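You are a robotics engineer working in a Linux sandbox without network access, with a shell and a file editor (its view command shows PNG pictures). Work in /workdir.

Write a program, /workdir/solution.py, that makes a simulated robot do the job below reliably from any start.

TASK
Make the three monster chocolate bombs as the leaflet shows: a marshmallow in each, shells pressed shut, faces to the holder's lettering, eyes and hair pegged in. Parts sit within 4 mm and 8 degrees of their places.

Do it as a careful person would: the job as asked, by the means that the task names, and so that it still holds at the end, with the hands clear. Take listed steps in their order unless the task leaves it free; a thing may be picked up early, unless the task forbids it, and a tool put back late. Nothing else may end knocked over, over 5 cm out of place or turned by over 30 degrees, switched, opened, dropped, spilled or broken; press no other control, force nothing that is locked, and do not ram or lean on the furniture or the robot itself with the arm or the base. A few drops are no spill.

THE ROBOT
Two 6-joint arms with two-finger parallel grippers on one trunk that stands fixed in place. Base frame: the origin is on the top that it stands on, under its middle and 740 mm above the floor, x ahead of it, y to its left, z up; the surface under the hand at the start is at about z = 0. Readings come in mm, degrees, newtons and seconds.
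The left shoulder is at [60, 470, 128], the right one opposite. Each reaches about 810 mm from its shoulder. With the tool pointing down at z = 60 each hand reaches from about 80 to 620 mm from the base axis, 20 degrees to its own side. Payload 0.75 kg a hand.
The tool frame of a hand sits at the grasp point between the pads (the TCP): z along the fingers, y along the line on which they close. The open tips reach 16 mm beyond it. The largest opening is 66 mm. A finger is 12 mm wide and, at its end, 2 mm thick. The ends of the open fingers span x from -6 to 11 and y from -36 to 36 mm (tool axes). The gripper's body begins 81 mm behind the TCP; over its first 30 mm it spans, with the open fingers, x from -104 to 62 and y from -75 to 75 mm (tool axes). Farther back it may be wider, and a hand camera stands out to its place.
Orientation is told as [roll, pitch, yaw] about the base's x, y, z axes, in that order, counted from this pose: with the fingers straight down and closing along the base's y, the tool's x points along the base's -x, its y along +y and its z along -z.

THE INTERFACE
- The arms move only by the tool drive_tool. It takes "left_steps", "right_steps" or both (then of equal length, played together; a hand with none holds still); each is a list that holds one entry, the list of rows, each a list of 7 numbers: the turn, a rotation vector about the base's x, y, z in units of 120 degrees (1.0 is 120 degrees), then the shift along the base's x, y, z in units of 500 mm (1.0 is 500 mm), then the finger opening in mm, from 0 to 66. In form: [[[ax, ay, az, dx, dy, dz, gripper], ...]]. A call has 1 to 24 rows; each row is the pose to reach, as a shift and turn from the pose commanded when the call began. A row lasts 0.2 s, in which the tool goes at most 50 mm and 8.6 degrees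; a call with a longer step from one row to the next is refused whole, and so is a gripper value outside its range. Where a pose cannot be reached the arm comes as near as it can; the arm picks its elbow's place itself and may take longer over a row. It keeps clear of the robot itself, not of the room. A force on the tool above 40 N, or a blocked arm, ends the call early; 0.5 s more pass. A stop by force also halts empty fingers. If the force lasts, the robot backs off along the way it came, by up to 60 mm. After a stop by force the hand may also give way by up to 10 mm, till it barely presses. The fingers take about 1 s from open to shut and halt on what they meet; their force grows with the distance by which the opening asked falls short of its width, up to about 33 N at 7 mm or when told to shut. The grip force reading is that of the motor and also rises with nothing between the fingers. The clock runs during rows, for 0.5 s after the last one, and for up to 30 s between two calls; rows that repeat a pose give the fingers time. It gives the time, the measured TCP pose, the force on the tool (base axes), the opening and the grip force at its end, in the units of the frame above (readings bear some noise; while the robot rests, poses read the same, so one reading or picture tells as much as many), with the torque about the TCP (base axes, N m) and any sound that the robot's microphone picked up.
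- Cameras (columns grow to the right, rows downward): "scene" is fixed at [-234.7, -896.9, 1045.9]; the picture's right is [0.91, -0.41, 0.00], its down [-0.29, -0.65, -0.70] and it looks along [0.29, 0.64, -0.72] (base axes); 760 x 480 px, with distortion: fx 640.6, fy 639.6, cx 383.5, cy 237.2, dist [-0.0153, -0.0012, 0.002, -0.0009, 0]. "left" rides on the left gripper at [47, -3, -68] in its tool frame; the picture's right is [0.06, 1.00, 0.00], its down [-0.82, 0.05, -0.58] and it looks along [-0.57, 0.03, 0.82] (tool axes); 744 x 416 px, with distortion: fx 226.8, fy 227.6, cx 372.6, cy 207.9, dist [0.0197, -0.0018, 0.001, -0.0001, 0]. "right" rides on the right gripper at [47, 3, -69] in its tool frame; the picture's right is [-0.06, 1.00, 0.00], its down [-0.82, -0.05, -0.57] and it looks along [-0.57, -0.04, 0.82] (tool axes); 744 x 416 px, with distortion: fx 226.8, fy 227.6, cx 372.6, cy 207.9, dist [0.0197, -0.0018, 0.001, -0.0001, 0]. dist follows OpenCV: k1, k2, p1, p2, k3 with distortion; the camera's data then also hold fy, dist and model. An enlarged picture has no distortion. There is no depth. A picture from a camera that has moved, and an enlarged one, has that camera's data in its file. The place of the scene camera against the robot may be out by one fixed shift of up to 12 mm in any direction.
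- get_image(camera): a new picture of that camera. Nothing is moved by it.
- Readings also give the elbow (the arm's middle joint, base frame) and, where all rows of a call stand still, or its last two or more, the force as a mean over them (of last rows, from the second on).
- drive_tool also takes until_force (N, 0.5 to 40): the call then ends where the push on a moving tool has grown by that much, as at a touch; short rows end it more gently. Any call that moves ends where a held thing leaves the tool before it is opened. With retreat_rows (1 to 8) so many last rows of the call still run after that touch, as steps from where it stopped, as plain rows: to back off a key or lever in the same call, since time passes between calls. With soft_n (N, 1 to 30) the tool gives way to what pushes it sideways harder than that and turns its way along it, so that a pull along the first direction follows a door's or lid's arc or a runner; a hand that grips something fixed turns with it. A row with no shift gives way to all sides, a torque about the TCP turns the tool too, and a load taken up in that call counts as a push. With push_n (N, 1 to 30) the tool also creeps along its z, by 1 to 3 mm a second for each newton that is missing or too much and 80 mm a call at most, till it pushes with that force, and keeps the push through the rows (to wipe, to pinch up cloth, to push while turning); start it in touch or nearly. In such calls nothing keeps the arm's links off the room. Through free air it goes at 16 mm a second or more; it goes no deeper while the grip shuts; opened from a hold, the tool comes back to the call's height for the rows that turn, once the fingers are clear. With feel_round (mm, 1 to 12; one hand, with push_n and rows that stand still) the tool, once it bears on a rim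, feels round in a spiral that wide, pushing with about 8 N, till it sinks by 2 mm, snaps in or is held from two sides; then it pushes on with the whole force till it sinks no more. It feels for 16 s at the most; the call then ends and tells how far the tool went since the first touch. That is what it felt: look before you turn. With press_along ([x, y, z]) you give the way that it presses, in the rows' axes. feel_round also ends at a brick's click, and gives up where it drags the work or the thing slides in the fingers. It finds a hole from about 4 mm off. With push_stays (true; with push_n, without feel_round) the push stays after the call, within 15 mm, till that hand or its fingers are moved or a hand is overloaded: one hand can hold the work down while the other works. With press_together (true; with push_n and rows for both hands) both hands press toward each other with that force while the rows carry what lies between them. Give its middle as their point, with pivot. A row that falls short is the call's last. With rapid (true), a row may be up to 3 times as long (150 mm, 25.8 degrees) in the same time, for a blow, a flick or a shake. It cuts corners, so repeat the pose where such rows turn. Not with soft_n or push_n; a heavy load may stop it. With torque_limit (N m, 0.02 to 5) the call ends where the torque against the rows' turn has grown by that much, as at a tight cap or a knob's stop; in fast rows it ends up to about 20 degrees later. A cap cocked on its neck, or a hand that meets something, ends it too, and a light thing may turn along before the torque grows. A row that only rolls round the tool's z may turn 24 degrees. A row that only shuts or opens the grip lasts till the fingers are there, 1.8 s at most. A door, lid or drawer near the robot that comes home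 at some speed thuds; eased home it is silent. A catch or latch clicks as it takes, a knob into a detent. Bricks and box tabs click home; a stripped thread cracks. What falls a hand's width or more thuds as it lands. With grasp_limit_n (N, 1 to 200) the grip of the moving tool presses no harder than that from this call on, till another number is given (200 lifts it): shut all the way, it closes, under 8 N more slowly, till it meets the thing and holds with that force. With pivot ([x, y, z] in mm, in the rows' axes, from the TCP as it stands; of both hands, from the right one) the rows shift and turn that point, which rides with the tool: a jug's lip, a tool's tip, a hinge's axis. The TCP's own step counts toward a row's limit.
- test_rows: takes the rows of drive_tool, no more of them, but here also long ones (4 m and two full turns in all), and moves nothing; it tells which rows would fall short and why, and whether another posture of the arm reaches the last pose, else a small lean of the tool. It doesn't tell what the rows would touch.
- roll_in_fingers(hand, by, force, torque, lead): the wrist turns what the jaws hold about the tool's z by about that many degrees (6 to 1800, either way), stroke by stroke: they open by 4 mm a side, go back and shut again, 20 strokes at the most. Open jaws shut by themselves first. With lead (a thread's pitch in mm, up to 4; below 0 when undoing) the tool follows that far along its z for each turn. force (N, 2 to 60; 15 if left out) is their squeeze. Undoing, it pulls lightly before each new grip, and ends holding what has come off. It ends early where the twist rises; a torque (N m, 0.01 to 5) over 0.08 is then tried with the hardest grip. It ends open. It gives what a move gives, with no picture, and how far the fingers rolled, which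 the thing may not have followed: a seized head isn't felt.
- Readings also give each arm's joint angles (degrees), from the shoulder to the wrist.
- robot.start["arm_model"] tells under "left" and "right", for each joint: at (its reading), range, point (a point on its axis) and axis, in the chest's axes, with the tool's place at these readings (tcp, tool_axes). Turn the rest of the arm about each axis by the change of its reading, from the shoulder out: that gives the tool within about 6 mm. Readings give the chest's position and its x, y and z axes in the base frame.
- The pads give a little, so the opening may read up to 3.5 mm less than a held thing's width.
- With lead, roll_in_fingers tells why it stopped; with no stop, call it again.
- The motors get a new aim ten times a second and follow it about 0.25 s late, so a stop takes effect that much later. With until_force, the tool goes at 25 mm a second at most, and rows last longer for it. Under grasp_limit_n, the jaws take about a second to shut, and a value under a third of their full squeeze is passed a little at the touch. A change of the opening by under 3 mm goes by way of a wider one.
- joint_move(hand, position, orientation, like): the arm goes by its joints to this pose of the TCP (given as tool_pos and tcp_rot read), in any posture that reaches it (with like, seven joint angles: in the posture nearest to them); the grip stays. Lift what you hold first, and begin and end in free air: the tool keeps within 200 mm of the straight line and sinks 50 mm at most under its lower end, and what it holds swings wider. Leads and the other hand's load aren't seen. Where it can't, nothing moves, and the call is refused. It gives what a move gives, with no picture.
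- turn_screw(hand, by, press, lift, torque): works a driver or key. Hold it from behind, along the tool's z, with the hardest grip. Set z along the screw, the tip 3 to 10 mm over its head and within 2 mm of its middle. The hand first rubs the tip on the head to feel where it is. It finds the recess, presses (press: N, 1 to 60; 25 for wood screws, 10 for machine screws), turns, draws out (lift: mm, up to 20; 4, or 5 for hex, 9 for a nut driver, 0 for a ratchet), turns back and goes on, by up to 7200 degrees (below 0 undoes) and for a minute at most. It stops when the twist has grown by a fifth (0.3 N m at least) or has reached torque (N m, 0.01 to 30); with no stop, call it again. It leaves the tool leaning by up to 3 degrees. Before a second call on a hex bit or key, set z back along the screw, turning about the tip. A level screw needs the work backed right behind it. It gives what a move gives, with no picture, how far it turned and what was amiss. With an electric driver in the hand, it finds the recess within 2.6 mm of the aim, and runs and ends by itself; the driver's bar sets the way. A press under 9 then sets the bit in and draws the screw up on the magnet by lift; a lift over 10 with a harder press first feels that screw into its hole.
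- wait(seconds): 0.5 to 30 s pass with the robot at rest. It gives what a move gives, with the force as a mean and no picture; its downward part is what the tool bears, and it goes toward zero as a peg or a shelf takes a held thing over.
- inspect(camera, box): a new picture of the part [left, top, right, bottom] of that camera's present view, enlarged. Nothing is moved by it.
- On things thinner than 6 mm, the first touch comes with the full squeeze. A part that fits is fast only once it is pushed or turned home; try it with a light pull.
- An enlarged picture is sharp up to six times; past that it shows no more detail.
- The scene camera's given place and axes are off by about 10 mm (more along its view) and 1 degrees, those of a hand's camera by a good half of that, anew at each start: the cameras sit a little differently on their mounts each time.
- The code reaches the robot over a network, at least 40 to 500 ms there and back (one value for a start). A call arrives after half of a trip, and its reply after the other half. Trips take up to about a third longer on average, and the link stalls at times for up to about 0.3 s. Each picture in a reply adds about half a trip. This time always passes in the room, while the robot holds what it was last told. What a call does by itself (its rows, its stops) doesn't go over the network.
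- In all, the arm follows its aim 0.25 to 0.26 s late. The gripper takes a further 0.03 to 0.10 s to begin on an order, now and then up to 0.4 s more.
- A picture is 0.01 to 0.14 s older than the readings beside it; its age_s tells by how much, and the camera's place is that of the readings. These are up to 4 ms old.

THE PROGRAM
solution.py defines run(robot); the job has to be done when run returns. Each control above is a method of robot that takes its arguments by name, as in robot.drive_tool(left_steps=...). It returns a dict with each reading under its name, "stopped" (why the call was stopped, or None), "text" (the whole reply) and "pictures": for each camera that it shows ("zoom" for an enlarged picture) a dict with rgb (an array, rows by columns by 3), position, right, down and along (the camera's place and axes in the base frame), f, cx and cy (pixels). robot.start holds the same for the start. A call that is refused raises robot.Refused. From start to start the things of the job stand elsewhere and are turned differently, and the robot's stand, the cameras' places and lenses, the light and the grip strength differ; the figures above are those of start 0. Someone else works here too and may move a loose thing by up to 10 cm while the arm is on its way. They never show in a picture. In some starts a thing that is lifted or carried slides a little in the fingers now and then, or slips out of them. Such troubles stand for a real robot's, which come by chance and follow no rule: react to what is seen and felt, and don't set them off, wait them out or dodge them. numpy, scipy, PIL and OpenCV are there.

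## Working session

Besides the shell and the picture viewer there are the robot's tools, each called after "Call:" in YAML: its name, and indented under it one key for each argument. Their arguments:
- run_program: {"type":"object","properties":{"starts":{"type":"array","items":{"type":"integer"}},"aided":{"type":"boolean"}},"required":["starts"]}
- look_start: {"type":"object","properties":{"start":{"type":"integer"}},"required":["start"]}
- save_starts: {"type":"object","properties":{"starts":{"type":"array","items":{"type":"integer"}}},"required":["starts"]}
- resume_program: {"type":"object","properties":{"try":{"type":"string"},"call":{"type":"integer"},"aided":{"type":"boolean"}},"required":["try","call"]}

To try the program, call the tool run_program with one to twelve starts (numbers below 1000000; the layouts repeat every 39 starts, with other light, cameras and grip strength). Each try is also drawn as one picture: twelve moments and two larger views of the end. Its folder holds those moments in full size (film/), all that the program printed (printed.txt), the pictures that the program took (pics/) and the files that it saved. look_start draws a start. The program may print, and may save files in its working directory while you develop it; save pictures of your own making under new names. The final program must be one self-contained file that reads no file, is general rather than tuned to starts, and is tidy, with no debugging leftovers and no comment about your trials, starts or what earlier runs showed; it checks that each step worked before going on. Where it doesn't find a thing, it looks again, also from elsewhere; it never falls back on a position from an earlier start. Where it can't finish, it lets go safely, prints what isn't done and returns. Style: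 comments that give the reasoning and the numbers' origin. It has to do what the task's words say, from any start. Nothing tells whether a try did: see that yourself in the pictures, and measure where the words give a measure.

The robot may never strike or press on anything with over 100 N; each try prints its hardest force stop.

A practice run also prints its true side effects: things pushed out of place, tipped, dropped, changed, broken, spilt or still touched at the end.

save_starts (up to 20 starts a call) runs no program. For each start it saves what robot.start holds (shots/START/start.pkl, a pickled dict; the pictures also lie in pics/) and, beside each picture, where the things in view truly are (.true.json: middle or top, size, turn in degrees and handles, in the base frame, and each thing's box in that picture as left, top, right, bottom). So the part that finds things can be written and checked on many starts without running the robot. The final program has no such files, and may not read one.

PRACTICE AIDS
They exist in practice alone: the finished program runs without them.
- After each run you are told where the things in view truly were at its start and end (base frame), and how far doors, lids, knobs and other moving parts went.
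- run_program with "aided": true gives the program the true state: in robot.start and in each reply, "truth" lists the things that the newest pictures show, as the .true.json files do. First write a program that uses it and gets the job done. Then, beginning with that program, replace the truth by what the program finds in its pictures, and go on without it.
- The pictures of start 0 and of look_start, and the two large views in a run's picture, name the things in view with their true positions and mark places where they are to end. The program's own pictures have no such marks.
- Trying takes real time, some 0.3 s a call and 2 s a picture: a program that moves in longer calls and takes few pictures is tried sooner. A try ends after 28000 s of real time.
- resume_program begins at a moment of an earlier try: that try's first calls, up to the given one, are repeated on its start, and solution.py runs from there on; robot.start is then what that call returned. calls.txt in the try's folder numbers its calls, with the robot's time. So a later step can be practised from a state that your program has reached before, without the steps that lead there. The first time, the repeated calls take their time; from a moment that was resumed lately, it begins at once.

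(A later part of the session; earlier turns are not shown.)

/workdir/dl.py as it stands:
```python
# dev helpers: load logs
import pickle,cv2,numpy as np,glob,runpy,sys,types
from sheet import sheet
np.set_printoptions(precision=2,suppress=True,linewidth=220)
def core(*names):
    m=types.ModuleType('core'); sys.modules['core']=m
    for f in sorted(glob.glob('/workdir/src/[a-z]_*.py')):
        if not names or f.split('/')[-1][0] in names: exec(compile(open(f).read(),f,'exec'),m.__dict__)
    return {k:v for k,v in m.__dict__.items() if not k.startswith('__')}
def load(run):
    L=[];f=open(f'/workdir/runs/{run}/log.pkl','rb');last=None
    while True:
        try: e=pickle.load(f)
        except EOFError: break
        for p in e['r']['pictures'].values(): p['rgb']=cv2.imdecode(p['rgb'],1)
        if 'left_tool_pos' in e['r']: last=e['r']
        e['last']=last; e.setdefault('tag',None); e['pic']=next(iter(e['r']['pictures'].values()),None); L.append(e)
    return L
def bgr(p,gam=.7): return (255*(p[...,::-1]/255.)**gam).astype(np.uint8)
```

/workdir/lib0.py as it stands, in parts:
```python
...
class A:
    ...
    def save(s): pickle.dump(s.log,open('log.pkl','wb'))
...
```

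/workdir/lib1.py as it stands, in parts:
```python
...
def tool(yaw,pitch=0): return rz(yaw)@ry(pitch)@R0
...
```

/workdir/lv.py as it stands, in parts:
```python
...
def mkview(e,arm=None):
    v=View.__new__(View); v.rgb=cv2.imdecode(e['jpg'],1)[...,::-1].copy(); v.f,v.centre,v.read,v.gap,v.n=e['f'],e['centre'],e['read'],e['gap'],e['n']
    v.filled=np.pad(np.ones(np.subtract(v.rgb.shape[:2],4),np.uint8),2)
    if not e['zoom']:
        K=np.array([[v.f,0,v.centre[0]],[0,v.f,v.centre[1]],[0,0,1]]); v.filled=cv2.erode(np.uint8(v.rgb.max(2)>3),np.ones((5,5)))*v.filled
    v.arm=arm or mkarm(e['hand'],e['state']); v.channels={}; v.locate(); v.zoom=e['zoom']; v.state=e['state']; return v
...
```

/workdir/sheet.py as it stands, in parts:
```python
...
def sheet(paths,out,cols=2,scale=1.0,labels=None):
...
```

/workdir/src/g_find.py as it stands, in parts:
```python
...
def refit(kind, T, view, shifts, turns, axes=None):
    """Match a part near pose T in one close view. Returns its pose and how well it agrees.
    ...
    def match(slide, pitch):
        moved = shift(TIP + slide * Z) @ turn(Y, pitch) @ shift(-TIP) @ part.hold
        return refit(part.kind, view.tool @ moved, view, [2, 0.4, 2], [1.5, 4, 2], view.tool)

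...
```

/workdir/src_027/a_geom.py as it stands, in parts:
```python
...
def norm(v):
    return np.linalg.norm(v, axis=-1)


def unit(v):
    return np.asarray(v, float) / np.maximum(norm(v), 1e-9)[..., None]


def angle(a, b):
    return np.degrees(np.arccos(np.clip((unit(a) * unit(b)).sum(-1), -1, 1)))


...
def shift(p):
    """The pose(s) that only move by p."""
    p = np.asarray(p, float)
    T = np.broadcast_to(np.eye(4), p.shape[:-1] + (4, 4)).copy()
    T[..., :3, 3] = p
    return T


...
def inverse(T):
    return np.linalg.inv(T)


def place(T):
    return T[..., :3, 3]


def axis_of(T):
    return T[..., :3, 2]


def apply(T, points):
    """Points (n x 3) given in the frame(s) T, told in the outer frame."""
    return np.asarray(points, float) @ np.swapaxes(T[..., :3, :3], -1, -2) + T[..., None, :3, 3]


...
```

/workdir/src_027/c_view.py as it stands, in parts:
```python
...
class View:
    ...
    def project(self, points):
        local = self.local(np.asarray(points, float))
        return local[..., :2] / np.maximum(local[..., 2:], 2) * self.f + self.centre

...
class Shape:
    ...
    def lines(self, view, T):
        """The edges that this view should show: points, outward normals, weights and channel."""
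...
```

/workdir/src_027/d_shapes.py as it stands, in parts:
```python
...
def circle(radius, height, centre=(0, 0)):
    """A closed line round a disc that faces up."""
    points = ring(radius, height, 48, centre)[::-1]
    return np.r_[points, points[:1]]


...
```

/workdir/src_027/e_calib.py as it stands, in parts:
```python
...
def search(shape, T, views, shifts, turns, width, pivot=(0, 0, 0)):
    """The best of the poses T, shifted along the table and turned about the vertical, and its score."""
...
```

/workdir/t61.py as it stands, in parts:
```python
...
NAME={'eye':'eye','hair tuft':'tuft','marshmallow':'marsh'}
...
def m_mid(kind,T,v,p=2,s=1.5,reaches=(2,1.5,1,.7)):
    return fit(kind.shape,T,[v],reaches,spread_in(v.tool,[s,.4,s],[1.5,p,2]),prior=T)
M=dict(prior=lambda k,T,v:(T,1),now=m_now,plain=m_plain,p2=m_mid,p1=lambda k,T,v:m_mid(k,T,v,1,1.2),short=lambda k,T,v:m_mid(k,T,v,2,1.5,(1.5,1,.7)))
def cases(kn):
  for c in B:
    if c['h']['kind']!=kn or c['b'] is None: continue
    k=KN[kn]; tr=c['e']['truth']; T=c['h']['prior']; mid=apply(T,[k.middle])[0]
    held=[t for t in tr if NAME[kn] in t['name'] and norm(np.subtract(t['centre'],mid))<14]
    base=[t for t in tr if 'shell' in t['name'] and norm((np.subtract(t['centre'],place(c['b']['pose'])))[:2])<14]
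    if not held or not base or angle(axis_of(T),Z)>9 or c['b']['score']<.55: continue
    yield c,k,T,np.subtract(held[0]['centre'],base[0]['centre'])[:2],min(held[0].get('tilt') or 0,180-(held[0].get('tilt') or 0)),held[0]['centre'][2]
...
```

```bash
cd /workdir && cat nt.sh sm.sh ed.py && W=190 ./nt.sh 028_start10 470 680 | grep -v truth | head -120
```

```text
#!/bin/bash
# nt.sh RUN FROM TO [grep -E pattern]
awk -v a=$2 -v b=$3 '{n=substr($1,2)+0} /^\[/ && n>=a && n<=b' /workdir/runs/$1/notes.txt | grep -E "${4:-.}" | sed -E 's/^\[([0-9]+) [0-9]+s\]/\1/; s/  */ /g; s/\[ /[/g; s/ \]/]/g; s/pegged ca/eye/g; s/hair tuft/tuft/g; s/large mar|marshmallow/mm/g; s/ (bo(t(t(om?)?)?)?)( shell)?/B/g; s/ (fa(c(e( s(h(ell)?)?)?)?)?)/F/g; s/, upside down,/^/g; s/green/g/g; s/orange/o/g; s/purple/p/g; s/check_//; s/\.0([] ;])/\1/g; s/\.([] ])/\1/g' | cut -c1-${W:-200}
#!/bin/bash
# sm.sh NNN : troubles of all runs with that number
for d in /workdir/runs/$1_*; do r=$(basename $d); echo "== $r"; W=${W:-150} /workdir/nt.sh $r 0 9999 "TROUBLE|STOPPED|CRASH|VERDICT|END|RESULT| via |DO (search|find)|out of reach$2"; done
def full(p): return p if '.' in p else f'/workdir/src/{p}.py'
def sub(path, old, new, count=1):
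    path=full(path); s=open(path).read(); assert old in s, (path, old[:60]); open(path,'w').write(s.replace(old,new,count))
def between(path,a,b,new):
    path=full(path); s=open(path).read(); i=s.index(a); j=s.index(b,i) if b else len(s); open(path,'w').write(s[:i]+new+s[j:])
474 hold eye 0.89 ok gap 13.5 moved [0 0.3 -2 -0.8 0.5 0.3] [322.9 28 105] tilt 0.6@-26 yaw 4
474 base pF 0.81 ok moved [-0.1 -0.5 -1.5 -0.8 -0.3 -0.4] [388.1 30.4 48.9] tilt 0.9@107 yaw -111
477 descend 3 miss [-0.2 -0.2 0.6] rot 0.8 F [1 0 2]
483 bear 6 miss [0.1 -0.3 1.8] gap 13.5 0>0.2/1 0>-1.6/1 0>-1.5/1 3>-0.6/4 6>-0.1/9 0>0.4/5 
486 covered eye True
486 PLAN tuft [366 -342 24] tilt 0 cost 2.9 right lean 15 to goal [235.1 99.4 69.2] tilt 1.8@26 yaw -108 2.8s
488 follow tuft 0.66 ok moved [-0.2 0.5 -2 -0 0.1 0] [365.3 -341.5 11.1] tilt 0.1@1 yaw 25
492 descend 4 miss [0.2 0.3 1.2] rot 0.8 F [-0 -1 0]
493 grip 13.5
496 hold tuft 0.57 ok gap 13.5 first 0.57 moved [0.6 1.4 -0.1 -1.1 0.2 0.1] [238.8 102.5 106.9] tilt 6.4@63 yaw -53
496 base gF 0.83 ok moved [0.3 0.3 -1.4 0 -0.2 1.1] [230.6 86.9 48.7] tilt 0.2@-168 yaw -107
499 descend 3 miss [0 -0.5 -0.6] rot 0.1 F [2 12 1]
506 bear 6 miss [0.3 -0 -7] gap 13.5 0>0.7/1 0>4.0/3 3>0.1/6 6>3.9/3 9>4.1/6 12>3.5/14 0>0.5/4 
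509 hold tuft 0.61 ok gap 13.5 moved [0.4 0.8 -0.6 1.5 -0.5 -0] [237.8 107.7 104.7] tilt 4.4@78 yaw -52
509 base gF 0.85 ok moved [-0.4 -1.1 -1.3 0 -0.1 -0] [230.2 85.7 48.8] tilt 0.1@-174 yaw -107
514 descend 5 miss [0.3 0.4 2] rot 0.3 F [2 6 -1]
519 bear 6 miss [1 2.8 -6.8] gap 13.5 0>-0.6/1 3>3.1/5 6>4.0/3 9>3.8/7 0>0.6/-1 
522 hold tuft 0.66 ok gap 13.5 moved [0.3 0.4 -0.4 0.6 0.1 -0.1] [237.5 103.6 104.1] tilt 3.6@72 yaw -52
522 base gF 0.84 ok moved [0 -0.5 -1.3 0.1 -0.4 0.6] [230.3 85.3 48.7] tilt 0.4@-168 yaw -107
525 descend 3 miss [-0.3 0.4 0.7] rot 0.2 F [4 11 2]
529 bear 6 miss [0.5 0.8 -6.6] gap 13.5 0>2.6/1 3>2.5/1 6>3.6/9 0>0.7/0 
532 hold tuft 0.65 ok gap 13.5 moved [0.1 0.2 -0.1 0.4 -0.2 -0] [234.8 98.5 105.4] tilt 4.9@77 yaw -53
532 base gF 0.8 ok moved [-0.5 -0.2 -1.3 -0.1 -0.1 0.7] [229.8 85.1 48.7] tilt 0.1@130 yaw -106
532 TROUBLE the hand finds no way to put the tuft down
532 DO put_back
533 grip 13.5
539 descend 4 miss [0.8 -0.2 -0] rot 0.3 F [1 -0 7] 0>0.1/7
543 id dark [365 -341 20] 1 tuft/0:0.75 tuft/71:0.70 tuft/91:0.37
545 id dark [365 -341 20] 2 tuft/0:0.69
545 -> tuft [365.4 -341.7 24.1] tilt 0.3@64 yaw -0
545 PLAN tuft [419 -129 25] tilt 0 cost 3 left lean 45 to goal [233.4 97.8 69.1] tilt 0.1@130 yaw -106 2.8s
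549 follow tuft 0.64 ok moved [-0.1 -0.3 -1.2 -0 0 -0] [419 -129.4 12] tilt 0.0@70 yaw 5
552 descend 3 miss [-0.2 -0.1 -0.8] rot 0.9 F [1 -0 2]
553 grip 13.5
558 hold tuft 0.58 ok gap 13.5 moved [-0.2 -1.2 -0.8 -1.4 0.5 0] [245.9 143.4 105.7] tilt 2.7@88 yaw -65
558 base gF 0.7 ok moved [-0.5 -0.2 -1.5 -0.6 0.8 -1.4] [229.2 84.9 48.6] tilt 1.0@39 yaw -108
561 descend 3 miss [0.5 -0 -0.3] rot 0.2 F [1 -0 3]
567 bear 6 miss [-0 0.1 0.7] gap 13.5 0>-0.5/0 0>-0.5/0 0>0.1/0 3>-0.6/6 6>0.0/7 0>0.1/4 
570 covered tuft True
570 PLAN tuft [365 -342 24] tilt 0 cost 3.1 right lean 15 to goal [313.2 72.2 68.5] tilt 0.3@113 yaw -109 1.1s
573 follow tuft 0.63 ok moved [0.1 0.3 -1.4 0.1 -0.1 0] [365.5 -341.4 11.5] tilt 0.1@-153 yaw -0
576 descend 3 miss [-0.3 -0.8 -1] rot 0.3 F [0 0 2]
577 grip 13.7
580 hold tuft 0.65 ok gap 13.8 moved [1.3 2.5 -0.6 1.1 0.7 -0.2] [316.8 81.2 103.3] tilt 1.2@-49 yaw 4
580 base oF 0.81 ok moved [0.7 -0.7 -1.6 0.4 -0.7 2] [309.7 58.9 49.5] tilt 0.8@-147 yaw -107
583 descend 3 miss [-0.1 -0.6 -0.1] rot 0.4 F [4 7 -0]
588 bear 6 miss [2.1 1.8 -6.2] gap 13.8 0>0.2/0 0>3.9/3 3>0.5/3 6>-0.3/7 0>0.2/2 
591 hold tuft 0.73 ok gap 13.8 moved [0.3 0.8 -0.8 0.5 0.1 0] [314.5 79 113.4] tilt 1.7@-116 yaw 7
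591 base oF 0.76 ok moved [-0.3 -0.8 -1.9 0.8 -1 0.4] [309.3 58.1 49.3] tilt 1.2@-141 yaw -106
594 descend 3 miss [-0.1 0.6 0.7] rot 0.4 F [5 10 1]
599 bear 6 miss [-0.6 -0.1 -5.4] gap 13.7 0>1.3/1 0>2.9/1 3>3.9/5 6>3.8/7 0>0.2/1 
602 hold tuft 0.72 ok gap 13.7 moved [-0 -0 0.2 0.5 0.1 0] [314.4 77.1 105.4] tilt 2.7@89 yaw 13
602 base oF 0.82 ok moved [-0.1 -1.2 -1.7 0.6 -0.6 -0.4] [309.2 56.8 49.4] tilt 0.8@-134 yaw -107
606 descend 4 miss [-0.3 0.5 0.4] rot 0.3 F [5 9 0]
612 bear 6 miss [-0.5 0 -5.5] gap 13.7 0>0.1/1 0>3.9/3 3>3.9/5 6>3.8/3 9>3.8/7 0>0.4/2 
615 hold tuft 0.67 ok gap 13.7 moved [0 0.2 -0.3 -0.1 -0.2 0.1] [316.5 75 105.8] tilt 3.4@84 yaw 11
615 base oF 0.82 ok moved [-0.1 0 -1.5 0.6 -0.6 0.4] [309.1 56.9 49.6] tilt 0.9@-135 yaw -106
618 descend 3 miss [0.4 -0.5 -0.5] rot 0.2 F [5 10 1]
625 bear 6 miss [-0.2 -0.4 -4.6] gap 13.7 0>1.2/-1 0>1.4/3 0>0.1/-0 3>3.7/4 6>4.1/3 9>3.3/10 0>0.3/1 
628 hold tuft 0.71 ok gap 13.7 moved [0 -0.1 -0 -0.2 0.2 -0] [313.2 77 106.5] tilt 3.3@82 yaw 11
628 base oF 0.81 ok moved [-0 0.2 -1.7 0.5 -0.9 0.9] [309.1 57.1 49.4] tilt 1.0@-150 yaw -106
634 descend 6 miss [0.1 0.2 -4.8] rot 0.4 F [1 3 -1]
640 bear 6 miss [-1.1 1 -4.3] gap 13.7 0>-0.2/0 3>-0.6/1 6>-1.4/2 9>-4.6/5 9>4.0/12 0>0.3/0 
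643 hold tuft 0.7 ok gap 13.7 moved [-0 0.1 -0.1 -0.2 0.2 0] [314.7 75.9 108.2] tilt 0.9@-167 yaw 11
643 base oF 0.79 ok moved [0.5 1.1 -1.7 0.7 -0.7 0.5] [309.6 58.2 49.5] tilt 1.0@-136 yaw -105
646 descend 3 miss [0.2 0.4 4.9] rot 0.3 F [5 10 2]
649 bear 6 miss [0.4 -0.1 -4.8] gap 13.7 0>4.1/4 3>3.5/6 0>0.1/4 
650 TROUBLE the tuft does not go in
650 DO put_back
651 grip 13.7
656 descend 3 miss [-0 -0.1 -0] rot 0.2 F [1 1 2]
658 DO settle_doubt
658 DO recheck
661 base oF 0.73 ok moved [-0.2 -0.8 -1.9 -1.3 0.4 0.2] [309.4 57.4 49.2] tilt 1.4@72 yaw -105
661 covered eye True
661 covered eye True
661 covered tuft False
661 upright tuft False
664 id dark [365 -341 20] 1 tuft/0:0.71 tuft/60:0.52 tuft/89:0.51
664 -> tuft [367 -340.3 23.3] tilt 0.2@13 yaw -1
664 PLAN tuft [313 -329 24] tilt 0 cost 11.1 right lean 52 via [258 -67.4 19.4] tilt 90.0@180 yaw 180 2.8s
666 follow tuft 0.72 ok moved [-0.1 0.4 -1.2 -0.4 0.1 0] [312.8 -328.7 11.6] tilt 0.4@81 yaw -1
669 descend 3 miss [0.8 -0.2 -0.4] rot 0.4 F [1 1 1]
670 grip 13.6
674 hold tuft 0.75 ok gap 13.6 moved [-1.4 0.2 0.7 0.2 1 -0.5] [222.4 -68.1 46.9] tilt 89.3@179 yaw 89
677 descend 3 miss [-0.8 0.5 -0.8] rot 0.2 F [-0 -2 5]
680 follow tuft 0.82 ok moved [1.7 0 0 -0 0.3 0.2] [259.7 -67.4 19.4] tilt 89.7@-180 yaw -176
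680 PLAN tuft [248 -67 19] tilt 90 cost 3.4 left lean 37 to goal [313 70.6 69.3] tilt 1.4@72 yaw -105 1.0s
```

```bash
cd /workdir && W=260 ./nt.sh 028_start10 494 650 "truth|hold|base" | head -60; cat t62.py; cat lv.py | head -40
```

```text
496 truth gB[233 87 38] t0 y22; mm[234 87 45] t0 y130; eye[241 80 78] t0 y-51; tuft[242 102 120] t6 y4; eye[223 86 78] t0 y60;
496 hold tuft 0.57 ok gap 13.5 first 0.57 moved [0.6 1.4 -0.1 -1.1 0.2 0.1] [238.8 102.5 106.9] tilt 6.4@63 yaw -53
496 base gF 0.83 ok moved [0.3 0.3 -1.4 0 -0.2 1.1] [230.6 86.9 48.7] tilt 0.2@-168 yaw -107
509 truth gB[233 86 38] t0 y22; mm[233 86 45] t0 y130; eye[241 79 78] t0 y-51; tuft[240 107 118] t5 y5; eye[223 85 78] t0 y60;
509 hold tuft 0.61 ok gap 13.5 moved [0.4 0.8 -0.6 1.5 -0.5 -0] [237.8 107.7 104.7] tilt 4.4@78 yaw -52
509 base gF 0.85 ok moved [-0.4 -1.1 -1.3 0 -0.1 -0] [230.2 85.7 48.8] tilt 0.1@-174 yaw -107
522 truth gB[233 85 38] t0 y23; mm[233 85 45] t0 y130; eye[241 78 78] t0 y-50; tuft[240 102 118] t5 y6; eye[222 84 78] t0 y60;
522 hold tuft 0.66 ok gap 13.5 moved [0.3 0.4 -0.4 0.6 0.1 -0.1] [237.5 103.6 104.1] tilt 3.6@72 yaw -52
522 base gF 0.84 ok moved [0 -0.5 -1.3 0.1 -0.4 0.6] [230.3 85.3 48.7] tilt 0.4@-168 yaw -107
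532 truth gB[232 85 38] t0 y24; mm[233 85 45] t0 y131; eye[240 78 78] t0 y-49; tuft[237 98 119] t7 y4; eye[222 84 78] t0 y61;
532 hold tuft 0.65 ok gap 13.5 moved [0.1 0.2 -0.1 0.4 -0.2 -0] [234.8 98.5 105.4] tilt 4.9@77 yaw -53
532 base gF 0.8 ok moved [-0.5 -0.2 -1.3 -0.1 -0.1 0.7] [229.8 85.1 48.7] tilt 0.1@130 yaw -106
543 truth tuft[371 -341 24] t0 y82;
545 truth tuft[371 -341 24] t0 y82;
549 truth tuft[423 -128 24] t0 y-76;
558 truth gB[232 85 38] t0 y24; tuft[249 145 118] t2 y-144; mm[233 85 45] t0 y131; eye[240 78 78] t0 y-49; eye[222 84 78] t0 y61;
558 hold tuft 0.58 ok gap 13.5 moved [-0.2 -1.2 -0.8 -1.4 0.5 0] [245.9 143.4 105.7] tilt 2.7@88 yaw -65
558 base gF 0.7 ok moved [-0.5 -0.2 -1.5 -0.6 0.8 -1.4] [229.2 84.9 48.6] tilt 1.0@39 yaw -108
570 truth gB[232 85 38] t0 y24; tuft[236 98 81] t0 y-146; mm[233 86 45] t0 y131; eye[241 79 78] t0 y-49; eye[222 84 78] t0 y61;
573 truth tuft[371 -341 24] t0 y82;
580 truth eye[320 53 78] t0 y-61; oB[312 59 38] t0 y-22; tuft[319 80 116] t1 y85; mm[314 60 45] t0 y-9; eye[302 58 78] t0 y-161;
580 hold tuft 0.65 ok gap 13.8 moved [1.3 2.5 -0.6 1.1 0.7 -0.2] [316.8 81.2 103.3] tilt 1.2@-49 yaw 4
580 base oF 0.81 ok moved [0.7 -0.7 -1.6 0.4 -0.7 2] [309.7 58.9 49.5] tilt 0.8@-147 yaw -107
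591 truth eye[320 52 78] t0 y-60; oB[312 59 38] t0 y-21; tuft[316 77 127] t2 y87; mm[314 60 45] t0 y-9; eye[301 57 78] t0 y-160;
591 hold tuft 0.73 ok gap 13.8 moved [0.3 0.8 -0.8 0.5 0.1 0] [314.5 79 113.4] tilt 1.7@-116 yaw 7
591 base oF 0.76 ok moved [-0.3 -0.8 -1.9 0.8 -1 0.4] [309.3 58.1 49.3] tilt 1.2@-141 yaw -106
602 truth eye[320 50 78] t0 y-60; oB[312 57 38] t0 y-22; tuft[317 76 119] t5 y93; mm[314 58 45] t0 y-9; eye[301 56 78] t0 y-161;
602 hold tuft 0.72 ok gap 13.7 moved [-0 -0 0.2 0.5 0.1 0] [314.4 77.1 105.4] tilt 2.7@89 yaw 13
602 base oF 0.82 ok moved [-0.1 -1.2 -1.7 0.6 -0.6 -0.4] [309.2 56.8 49.4] tilt 0.8@-134 yaw -107
615 truth eye[319 50 78] t0 y-60; oB[312 57 38] t0 y-21; tuft[319 74 119] t5 y91; mm[314 58 45] t0 y-8; eye[301 56 78] t0 y-160;
615 hold tuft 0.67 ok gap 13.7 moved [0 0.2 -0.3 -0.1 -0.2 0.1] [316.5 75 105.8] tilt 3.4@84 yaw 11
615 base oF 0.82 ok moved [-0.1 0 -1.5 0.6 -0.6 0.4] [309.1 56.9 49.6] tilt 0.9@-135 yaw -106
628 truth eye[320 52 78] t0 y-59; oB[312 58 38] t0 y-20; tuft[315 76 120] t5 y91; mm[314 59 45] t0 y-8; eye[301 56 78] t0 y-159;
628 hold tuft 0.71 ok gap 13.7 moved [0 -0.1 -0 -0.2 0.2 -0] [313.2 77 106.5] tilt 3.3@82 yaw 11
628 base oF 0.81 ok moved [-0 0.2 -1.7 0.5 -0.9 0.9] [309.1 57.1 49.4] tilt 1.0@-150 yaw -106
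643 truth eye[320 52 78] t0 y-60; oB[312 59 38] t0 y-20; tuft[316 74 122] t3 y90; mm[314 60 45] t0 y-7; eye[302 57 78] t0 y-159;
643 hold tuft 0.7 ok gap 13.7 moved [-0 0.1 -0.1 -0.2 0.2 0] [314.7 75.9 108.2] tilt 0.9@-167 yaw 11
643 base oF 0.79 ok moved [0.5 1.1 -1.7 0.7 -0.7 0.5] [309.6 58.2 49.5] tilt 1.0@-136 yaw -105
import re,glob,numpy as np,sys
first=[];seqs=[]
for d in sorted(glob.glob('runs/'+(sys.argv[1] if len(sys.argv)>1 else '02[2346789]')+'_*')):
    kind=None; seq=[]
    for l in open(d+'/notes.txt'):
        m=re.search(r'PLAN (\w+)',l)
        if m or 'END' in l:
            if seq and kind in('eye','hair'):
                first.append((kind,seq[0][1],len(seq)))
                if len(seq)>1: print(d[5:],seq[0][0],kind,[s[1] for s in seq])
            kind=m and m.group(1); seq=[]
        m=re.search(r'\[(\d+) .*bear 6.0 miss \[(.*?)\]',l)
        if m: seq.append((m.group(1),-float(m.group(2).split()[2])))
for k in('eye','hair'):
    a=np.array([f[1] for f in first if f[0]==k and f[2]==1]); print(k,len(a),sum(f[0]==k and f[2]>1 for f in first),np.percentile(a,[0,5,25,50,75,95,100]))
# log viewer: python3 lv.py RUN n1 n2 ...   (overlays of the fits made on the views numbered so)
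from dl import *
globals().update(core())
KN={k.name:k for k in KINDS+OVERTURNED}
def events(run):
    f=open(glob.glob(f'/workdir/runs/{run}*/log.pkl')[0] if not run[-1].isdigit() else f'/workdir/runs/{run}/log.pkl','rb'); E=[]
    while True:
        try: E.append(pickle.load(f))
        except Exception: return E
def mkarm(hand,st):
    a=Arm.__new__(Arm); Chain.__init__(a,hand); a.hand=hand; a.told=Chain(hand)
    a.zero_error,a.base,a.mount,a.told_mount,a.finger_mount,a.aim,a.bias,a.opening=st['arms'][hand=='right'][:8]; return a
def mkview(e,arm=None):
    v=View.__new__(View); v.rgb=cv2.imdecode(e['jpg'],1)[...,::-1].copy(); v.f,v.centre,v.read,v.gap,v.n=e['f'],e['centre'],e['read'],e['gap'],e['n']
    v.filled=np.pad(np.ones(np.subtract(v.rgb.shape[:2],4),np.uint8),2)
    if not e['zoom']:
        K=np.array([[v.f,0,v.centre[0]],[0,v.f,v.centre[1]],[0,0,1]]); v.filled=cv2.erode(np.uint8(v.rgb.max(2)>3),np.ones((5,5)))*v.filled
    v.arm=arm or mkarm(e['hand'],e['state']); v.channels={}; v.locate(); v.zoom=e['zoom']; v.state=e['state']; return v
def mkworld(st):
    W=World(); W.slabs={globals()[k]:T for k,T in st['slabs'].items() if T is not None}
    for n,T,fx in st['parts']: W.parts.append(Part(KN[n],T)); W.parts[-1].fixed=fx
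    return W
def overlay(v,items,gam=.7,mask=True):
    im=bgr(v.rgb,gam).copy()
    if mask: im[v.clear==0,0]=np.minimum(im[v.clear==0,0].astype(int)+30,255)
    for sh,T in items:
        for e in sh.edges(v,T,.8):
            for p,w in zip(v.project(apply(T,e.points)),e.weights/np.maximum(e.worth,1e-3)*(abs(e.misfit(T))<.3)): cv2.circle(im,tuple((p*16).astype(int)),22,(0,255,0) if w>.5 else (0,0,255),-1,cv2.LINE_AA,4)
    return im
def show(run,ns,out='v/s1.png',cols=3,scale=.7):
    E=events(run); ims=[]; lab=[]
    for e in E:
        if e['what']=='view' and e['n'] in ns:
            it=[(KN[x['kind']].shape if x['kind'] in KN else globals()[x['kind']],x['pose']) for x in E if x.get('view')==e['n']]+[(KN[x['result'][0][1]].shape,x['result'][0][2]) for x in E if x['what']=='identify' and x['views'][-1]==e['n'] and x['result']]
            ims.append(overlay(mkview(e),it)); lab.append(e['n'])
    sheet(ims,out,cols,scale,lab)
if __name__=='__main__': show(sys.argv[1],list(map(int,sys.argv[2:])))
```

```bash
cd /workdir && python3 lv.py 028_start10 496 580 591 558 && cat t60.py t61.py && sed -n 60,95p src/d_shapes.py
```

```text
# collect the hold views with truth
from lv import *
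import os
B=[]
for d in sorted(glob.glob('runs/02[2346789]_*')):
    run=os.path.basename(d)
    try: E=events(run)
    except Exception: continue
    V={e['n']:e for e in E if e['what']=='view'}
    for h in E:
        if h['what']!='hold': continue
        e=V[h['view']]
        if not e['truth']: continue
        b=[x for x in E if x['what']=='base' and x['view']==h['view']]
        B.append(dict(run=run,e=e,h=h,b=b[0] if b else None))
pickle.dump(B,open('holds.pkl','wb')); print(len(B))
from lv import *
B=pickle.load(open('holds.pkl','rb'))
NAME={'eye':'eye','hair tuft':'tuft','marshmallow':'marsh'}
def m_now(kind,T,v): return refit(kind,T,v,[2,.4,2],[1.5,4,2],v.tool)
def m_plain(kind,T,v,p=4,s=2): return fit(kind.shape,T,[v],(2,1.5,1,.7),spread_in(v.tool,[s,.4,s],[1.5,p,2]),prior=T)
def m_mid(kind,T,v,p=2,s=1.5,reaches=(2,1.5,1,.7)):
    return fit(kind.shape,T,[v],reaches,spread_in(v.tool,[s,.4,s],[1.5,p,2]),prior=T)
M=dict(prior=lambda k,T,v:(T,1),now=m_now,plain=m_plain,p2=m_mid,p1=lambda k,T,v:m_mid(k,T,v,1,1.2),short=lambda k,T,v:m_mid(k,T,v,2,1.5,(1.5,1,.7)))
def cases(kn):
  for c in B:
    if c['h']['kind']!=kn or c['b'] is None: continue
    k=KN[kn]; tr=c['e']['truth']; T=c['h']['prior']; mid=apply(T,[k.middle])[0]
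    held=[t for t in tr if NAME[kn] in t['name'] and norm(np.subtract(t['centre'],mid))<14]
    base=[t for t in tr if 'shell' in t['name'] and norm((np.subtract(t['centre'],place(c['b']['pose'])))[:2])<14]
    if not held or not base or angle(axis_of(T),Z)>9 or c['b']['score']<.55: continue
    yield c,k,T,np.subtract(held[0]['centre'],base[0]['centre'])[:2],min(held[0].get('tilt') or 0,180-(held[0].get('tilt') or 0)),held[0]['centre'][2]
if __name__=='__main__':
 for kn in NAME:
  R={m:[] for m in M}
  for c,k,T,rel,tilt,z in cases(kn):
    v=mkview(c['e']); zb=24+2.3+(23 if k.pegged else 0)
    for m,f in M.items():
        P,a=f(k,T,v); foot=apply(P,[k.middle*(0 if k.pegged else 1)])[0]; d=v.tool[:2,:2].T@((foot-place(c['b']['pose']))[:2]-rel)
        R[m].append([*d,angle(axis_of(P),Z)%180-tilt,a,tilt,apply(P,[k.middle])[0,2]-c['b']['pose'][2,3]-(z-zb)])
  for m,r in R.items():
    r=np.array(r); g=r[r[:,4]<=2.5]
    print(kn[:6],m.ljust(6),len(g),'xy mean',g[:,:2].mean(0),'sd',g[:,:2].std(0),'max',abs(g[:,:2]).max(0),'z %.1f %.1f'%(g[:,5].mean(),g[:,5].std()),'tilt err %.1f max %.1f'%(r[:,2].std(),abs(r[:,2]).max()),'agree',np.percentile(r[:,3],[0,2,10,50]))
  print('   true tilts',np.percentile(r[:,4],[50,80,95,100]))

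def side_on(eye):
    """0 for a tuft seen from above, where its glossy cup mirrors the ground; 1 from 45 degrees on."""
    return np.clip((angle(eye, Z) - 25) / 20, 0, 1)


def tuft_outline(points, eye):
    """The hair is ragged, and the cup's lower edge shows only from the side."""
    return np.select([points[:, 2] > 15.5, points[:, 2] < 14], [0.4, 0.1 + 0.9 * side_on(eye)], 1.0)


def tuft_rim(points, eye):
    """From above, the cup's dark rim shows on the side where no hair hides it."""
    return (points[:, :2] @ eye[:2] > 0) * (1 - side_on(eye))


TUFT = Shape([lathe((7.35, 8), (7.35, 15.3)), lathe((5.9, 15.3), (6.4, 22.6)), PEG], DARK, 1.0,
             [(circle(7.1, 15.3), DARK, tuft_rim, Z)], tuft_outline)
MARSHMALLOW = Shape([lathe((9.2, 0), (10.5, 1.4), (10.9, 7), (10.9, 13), (10.5, 18.6), (9.2, 20))], ANY, 1.3)

BOWL_HEIGHT = 23.0
LIP = 5.0
# Where the pegs go, from a face's origin with x toward its mouth: two eyes and the hair.
SOCKETS = np.array([[4.3, 9.5, 28.4], [4.3, -9.5, 28.4], [-13.2, 0, 28.4]])


def on_dome(x, y):
    """The middle of a line of icing on a face, given as seen from above."""
    return np.c_[x, y, np.sqrt((SHELL + 0.8) ** 2 - x**2 - y**2)]


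def stroke(line, half_width, weight):
    """The two edges of a dark line on a face, as marks."""
    side = half_width * unit(np.cross(np.gradient(line, axis=0), line))
    return [(edge, DARK, weight, None) for edge in (line - side, (line + side)[::-1])]
```

View /workdir/v/s1.png

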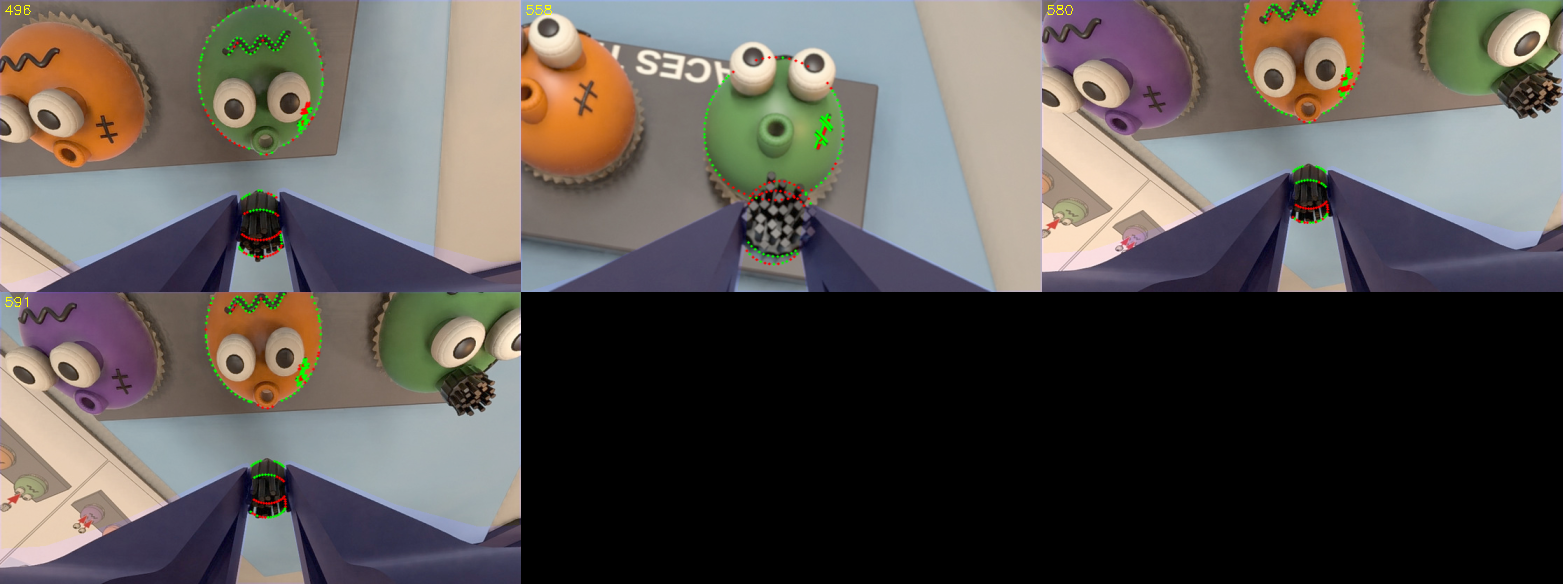

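```bash
cd /workdir && cat > t63.py <<'E'
from t61 import *
kn=sys.argv[1]
R=[]
seen=set()
for c,k,T,rel,tilt,z in cases(kn):
    v=mkview(c['e']); zb=24+2.3+23
    eye=apply(inverse(T),[place(v.pose)])[0]; va=angle(eye-k.middle,Z)
    row=[va,tilt]
    for m in ('prior','now','p2','p1'):
        P,a=M[m](k,T,v); h=unit(v.tool[:2,0]); d=(apply(P,[k.middle])[0]-place(c['b']['pose']))[:2]-rel
        row+=[d@h]
    R.append(row+[h[0]*d[1]-h[1]*d[0],a])
R=np.array(R)
np.set_printoptions(precision=2,suppress=True,linewidth=200)
for lo,hi in((0,12),(12,20),(20,27),(27,34),(34,42),(42,55),(55,99)):
    g=R[(R[:,0]>=lo)&(R[:,0]<hi)]
    if len(g): print(lo,hi,len(g),'mean',g[:,2:].mean(0),'sd',g[:,2:].std(0))
E
python3 t60.py; python3 t63.py "hair tuft"; python3 t63.py eye
```

```text
609
0 12 16 mean [-0.3  -0.34 -0.37 -0.37 -0.07  0.71] sd [1.16 1.09 1.06 1.04 0.65 0.03]
12 20 11 mean [-0.2   0.02  0.04  0.06  0.48  0.71] sd [0.53 0.62 0.51 0.49 0.48 0.03]
20 27 40 mean [0.32 0.14 0.25 0.27 0.01 0.68] sd [0.89 0.68 0.82 0.8  0.64 0.09]
27 34 15 mean [ 0.06 -0.13 -0.04 -0.01 -0.13  0.68] sd [0.47 0.44 0.51 0.55 0.41 0.09]
34 42 12 mean [-0.31 -0.87 -0.76 -0.65  0.13  0.59] sd [0.5  0.68 0.6  0.55 0.36 0.05]
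42 55 16 mean [-1.24 -1.96 -1.67 -1.62  0.13  0.64] sd [1.33 0.54 1.22 1.23 0.51 0.11]
0 12 18 mean [-0.25 -0.12 -0.13 -0.15  0.22  0.93] sd [0.76 0.48 0.47 0.45 0.51 0.03]
12 20 26 mean [-0.07  0.13  0.02 -0.06 -0.12  0.92] sd [0.84 0.78 0.58 0.45 0.47 0.05]
20 27 50 mean [ 0.12  0.11  0.1   0.06 -0.08  0.89] sd [0.92 0.75 0.73 0.7  0.63 0.1 ]
27 34 68 mean [-0.11 -0.16 -0.17 -0.2   0.05  0.9 ] sd [0.8  0.44 0.45 0.47 0.56 0.09]
34 42 6 mean [ 0.23 -0.03 -0.09  0.04  0.25  0.87] sd [0.8  0.42 0.38 0.59 0.38 0.03]
42 55 3 mean [-0.64 -0.34 -0.35 -0.39  0.32  0.87] sd [0.9  0.45 0.44 0.41 0.38 0.08]
```

```bash
cd /workdir && cat > t64.py <<'E'
from t61 import *
ims=[];lab=[]
for c,k,T,rel,tilt,z in cases('hair tuft'):
    v=mkview(c['e']); eye=apply(inverse(T),[place(v.pose)])[0]; va=angle(eye-k.middle,Z)
    if va<36: continue
    P=c['h']['pose']; h=unit(v.tool[:2,0]); d=(apply(P,[k.middle])[0]-place(c['b']['pose']))[:2]-rel
    if lab and lab[-1][:12]==c['run'][:12] and len(lab)>1 and lab[-2][:12]==c['run'][:12]: continue
    p=v.project(apply(P,[k.middle]))[0]; r=int(22*v.f/norm(place(P)-place(v.pose))); s=300/(2*r)
    Mx=np.array([[s,0,150-s*p[0]],[0,s,150-s*p[1]]]); im=cv2.warpAffine(bgr(v.rgb,.45),Mx,(300,300),flags=cv2.INTER_CUBIC)
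    for TT,col in ((P,(0,255,0)),):
        for pts,_,_,_ in k.shape.lines(v,TT)[:1]:
            for q in v.project(apply(TT,pts))*s+Mx[:,2]: cv2.circle(im,tuple(q.astype(int)),1,col,-1)
    ims.append(im); lab.append(f"{c['run'][:12]} {c['e']['n']} a{va:.0f} {d@h:.1f}")
sheet(ims[:15],'v/s1.png',5,1,lab[:15])
E
python3 t64.py
```

```text
(no output)
```

View /workdir/v/s1.png

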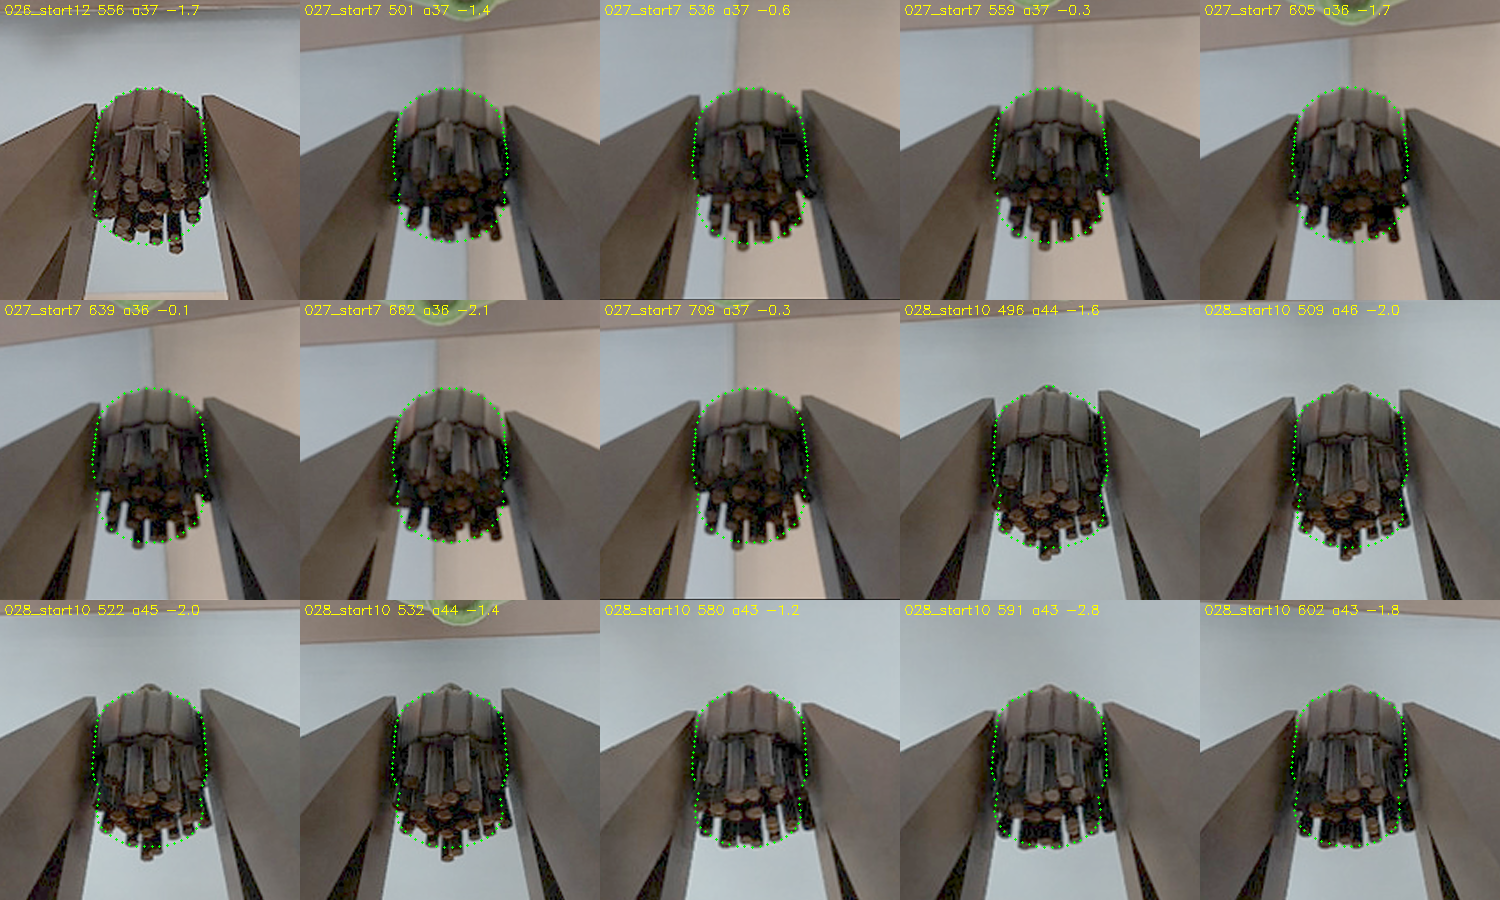

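```bash
cd /workdir && cat > t65.py <<'E'
from t61 import *
import re
notes={}
R=[]
for kn in ('hair tuft','eye'):
  for c,k,T,rel,tilt,z in cases(kn):
    run=c['run']; n=c['e']['n']
    if run not in notes: notes[run]=[(int(m.group(1)),l) for l in open(f'runs/{run}/notes.txt') if (m:=re.match(r'\[(\d+) ',l))]
    nxt=next(((i,l) for i,l in notes[run] if i>n and (' bear ' in l or ' hold ' in l or 'TROUBLE' in l)),None)
    if not nxt or ' bear ' not in nxt[1]: continue
    miss=np.array(re.search(r'miss \[(.*?)\]',nxt[1]).group(1).split(),float); hgt=-miss[2]
    v=mkview(c['e']); P=c['h']['pose']; mid=apply(P,[k.middle])[0]; s=unit(place(v.pose)-mid); h=unit(v.tool[:2,0])
    d=(mid-place(c['b']['pose']))[:2]-rel
    R.append((kn=='eye',hgt,s[:2]@h/s[2],d@h,h[0]*d[1]-h[1]*d[0],mid[2]-c['b']['pose'][2,3]-(z-49.3),tilt))
R=np.array(R); np.set_printoptions(precision=2,suppress=True,linewidth=200); np.save('t65.npy',R)
for eye in (0,1):
    g=R[R[:,0]==eye]; inn=g[g[:,1]<3.5]; rim=g[g[:,1]>=3.5]
    print('eye' if eye else 'tuft',len(inn),len(rim),'in h',np.percentile(inn[:,1],[5,25,50,75,95]),'corr h vs z err',np.corrcoef(inn[:,1],inn[:,5])[0,1],np.polyfit(inn[:,5],inn[:,1],1),'corr lateral',np.corrcoef(inn[:,1]*inn[:,2],inn[:,3])[0,1],np.polyfit(inn[:,1]*inn[:,2],inn[:,3],1))
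    print(rim[:,1:])
E
python3 t65.py
```

```text
tuft 65 32 in h [-1.58 -0.9  -0.2   0.7   2.14] corr h vs z err 0.7874361531354884 [ 0.9  -0.15] corr lateral 0.36373116012267664 [0.56 0.04]
[[ 8.2  -0.49  0.52  2.25  0.54  2.  ]
 [ 8.8  -0.46  0.28  0.89  0.59  3.  ]
 [ 7.4   0.4  -0.53  1.18  0.31  1.  ]
 [ 7.5  -0.21  0.75 -0.12 -0.79  2.  ]
 [ 7.3  -0.14  1.36 -0.31 -0.51  5.  ]
 [ 7.7   0.37 -0.77 -0.38  0.54  1.  ]
 [ 7.8   0.71 -1.07 -0.5  -0.52  0.  ]
 [ 7.8   0.67 -0.67 -0.47  0.17  2.  ]
 [10.3   0.64 -0.51 -0.42  2.66  3.  ]
 [ 7.3   0.43 -0.18 -0.18 -0.69  1.  ]
 [ 7.9   0.02 -1.92 -0.11  0.25 20.  ]
 [ 8.2   0.02 -1.55 -0.74  0.03 20.  ]
 [ 5.5   0.02 -1.91  0.38 -0.94 20.  ]
 [ 7.    0.83 -1.63 -0.81 -1.17  6.  ]
 [ 6.8   0.85 -1.96  0.15 -1.51  5.  ]
 [ 6.6   0.86 -2.02 -0.12 -1.98  5.  ]
 [ 6.2   0.96 -1.16 -0.1  -1.6   1.  ]
 [ 5.4   0.99 -2.78  0.12 -2.3   2.  ]
 [ 5.5   0.83 -1.77 -0.18 -2.38  5.  ]
 [ 4.6   0.81 -1.81 -0.06 -2.26  5.  ]
 [ 4.3   0.82 -2.8   0.49 -2.29  5.  ]
 [ 4.8   0.95 -2.8   0.23 -2.67  3.  ]
 [ 6.4   0.92 -2.1  -0.25 -0.23  1.  ]
 [ 6.9   0.91 -1.85  0.01 -1.33  1.  ]
 [ 5.6   0.92 -2.56  0.03 -0.65  1.  ]
 [ 3.5   0.19  0.35  1.13  2.36 20.  ]
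 [ 7.8   0.19 -0.38  0.71 -0.12  1.  ]
 [ 7.8   0.11 -0.52  0.51 -0.06  5.  ]
 [ 8.4   0.11 -1.24  0.65  1.2   6.  ]
 [ 7.1   0.99 -0.91  0.46 -0.13  1.  ]
 [ 8.1   0.96 -1.82  0.85 -0.51  0.  ]
 [ 7.9   0.91 -0.27  0.06 -0.25  2.  ]]
eye 151 20 in h [-2.3 -1.5 -0.9 -0.5  0.2] corr h vs z err 0.87246389559197 [ 0.86 -0.12] corr lateral 0.5199747248390751 [0.59 0.11]
[[ 6.8   0.49 -0.73  0.14 -1.04  1.  ]
 [ 6.4   0.59 -0.63  0.1  -1.55  3.  ]
 [ 6.5   0.59 -0.1   0.38 -2.05  4.  ]
 [ 6.8   0.49 -0.03  0.56 -0.87  1.  ]
 [ 6.9   0.38 -0.58 -0.06 -1.32  2.  ]
 [ 6.4   0.44 -0.31 -0.35 -1.58  4.  ]
 [ 6.4   0.44  0.07 -0.52 -1.72  4.  ]
 [ 6.1   0.52  0.38  0.23 -2.29  2.  ]
 [ 6.2   0.37 -0.39  0.3  -1.64  2.  ]
 [ 6.2   0.43 -0.04 -0.14 -0.95  3.  ]
 [ 5.3  -0.41  1.33 -0.37 -3.    1.  ]
 [ 4.5  -0.42  1.68 -0.44 -3.44  1.  ]
 [ 4.9  -0.4   1.96 -1.01 -2.69  1.  ]
 [ 7.1  -0.15 -0.16 -0.04 -1.17  1.  ]
 [ 6.8   0.55  0.01 -0.02 -0.89  4.  ]
 [ 7.2   0.64  0.49 -1.   -0.16  5.  ]
 [ 7.2   0.64 -0.11 -0.82 -0.43  5.  ]
 [ 6.8   0.37 -0.08 -0.5  -1.27  2.  ]
 [ 5.9   0.44 -0.76 -0.25 -1.6   4.  ]
 [ 6.    0.43 -0.17  0.16 -1.84  4.  ]]
```

```bash
cd /workdir && cat > t66.py <<'E'
from t61 import *
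import re
def proj(f,share):
    def g(k,T,v):
        P,a=f(k,T,v); s=unit(place(v.pose)-apply(P,[k.middle])[0]); d=(apply(P,[k.middle])[0]-apply(T,[k.middle])[0])@s
        return shift(-share*d*s)@P,a
    return g
pl=lambda k,T,v:m_mid(k,T,v,1.5,1.5)
def best(k,T,v): return max(pl(k,T,v),refit(k,T,v,[1.5,.4,1.5],[1.5,1.5,2],v.tool),key=lambda r:r[1])
M=dict(prior=M['prior'],now=m_now,pl=pl,best=best,proj1=proj(best,1),proj5=proj(best,.5))
notes={}
for kn in NAME:
  R={m:[] for m in M}
  for c,k,T,rel,tilt,z in cases(kn):
    run=c['run']; n=c['e']['n']
    if run not in notes: notes[run]=[(int(m.group(1)),l) for l in open(f'runs/{run}/notes.txt') if (m:=re.match(r'\[(\d+) ',l))]
    prev=[l for i,l in notes[run] if i<n and (' hold ' in l or ' grip ' in l)][-1]
    if ' hold ' in prev or tilt>8: continue
    v=mkview(c['e']); zb=24+2.3+(23 if k.pegged else 0)
    for m,f in M.items():
        P,a=f(k,T,v); foot=apply(P,[k.middle])[0]; h=unit(v.tool[:2,0]); d=(foot-place(c['b']['pose']))[:2]-rel
        R[m].append([d@h,h[0]*d[1]-h[1]*d[0],foot[2]-c['b']['pose'][2,3]-(z-zb),angle(axis_of(P),Z)%180-tilt,a])
  for m,r in R.items():
    r=np.array(r); print(kn[:6],m.ljust(6),len(r),'mean',r[:,:3].mean(0).round(2),'sd',r[:,:3].std(0).round(2),'max',abs(r[:,:3]).max(0).round(1),'agree',np.percentile(r[:,4],[0,2,10,50]).round(2))
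E
python3 t66.py
```

```text
eye prior  151 mean [-0.07  0.18 -0.22] sd [0.87 0.68 0.82] max [2.2 1.9 2.2] agree [1. 1. 1. 1.]
eye now    151 mean [-0.05  0.04 -1.03] sd [0.59 0.55 0.83] max [2.5 1.5 3.9] agree [0.76 0.79 0.86 0.93]
eye pl     151 mean [-0.1   0.06 -0.92] sd [0.54 0.56 0.76] max [1.5 1.5 3. ] agree [0.28 0.79 0.85 0.92]
eye best   151 mean [-0.12  0.04 -0.92] sd [0.52 0.55 0.75] max [1.5 1.5 3. ] agree [0.74 0.8  0.85 0.92]
eye proj1  151 mean [ 0.    0.03 -0.25] sd [0.47 0.55 0.81] max [1.1 1.4 2.5] agree [0.74 0.8  0.85 0.92]
eye proj5  151 mean [-0.06  0.04 -0.58] sd [0.46 0.55 0.72] max [1.2 1.5 2.5] agree [0.74 0.8  0.85 0.92]
hair t prior  76 mean [0.18 0.12 0.45] sd [0.81 0.72 0.98] max [2.8 2.9 3.7] agree [1. 1. 1. 1.]
hair t now    76 mean [-0.15  0.02  0.  ] sd [0.79 0.7  1.06] max [2.1 3.2 2.7] agree [0.28 0.54 0.61 0.72]
hair t pl     76 mean [0.01 0.02 0.11] sd [0.88 0.62 0.99] max [3.3 2.3 2.7] agree [0.28 0.34 0.58 0.69]
hair t best   76 mean [-0.08  0.01  0.1 ] sd [0.7  0.6  0.96] max [1.9 2.3 2.8] agree [0.57 0.58 0.6  0.69]
hair t proj1  76 mean [ 0.06 -0.    0.45] sd [0.57 0.59 0.89] max [1.9 2.2 3.5] agree [0.57 0.58 0.6  0.69]
hair t proj5  76 mean [-0.01  0.    0.28] sd [0.61 0.59 0.89] max [1.8 2.3 3.1] agree [0.57 0.58 0.6  0.69]
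marshm prior  86 mean [0.09 0.21 0.14] sd [0.85 0.55 0.55] max [2.8 1.7 2.4] agree [1. 1. 1. 1.]
marshm now    86 mean [0.36 0.03 0.07] sd [0.44 0.46 0.72] max [1.6 1.5 3.1] agree [0.54 0.75 0.83 0.95]
marshm pl     86 mean [0.34 0.01 0.06] sd [0.4  0.44 0.72] max [1.1 1.1 2.4] agree [0.46 0.68 0.84 0.96]
marshm best   86 mean [0.35 0.01 0.07] sd [0.4  0.43 0.68] max [1.1 1.1 2.4] agree [0.6  0.78 0.85 0.96]
marshm proj1  86 mean [0.34 0.01 0.04] sd [0.46 0.44 0.61] max [1.6 1.1 2. ] agree [0.6  0.78 0.85 0.96]
marshm proj5  86 mean [0.34 0.01 0.05] sd [0.41 0.43 0.55] max [1.2 1.1 1.6] agree [0.6  0.78 0.85 0.96]
```

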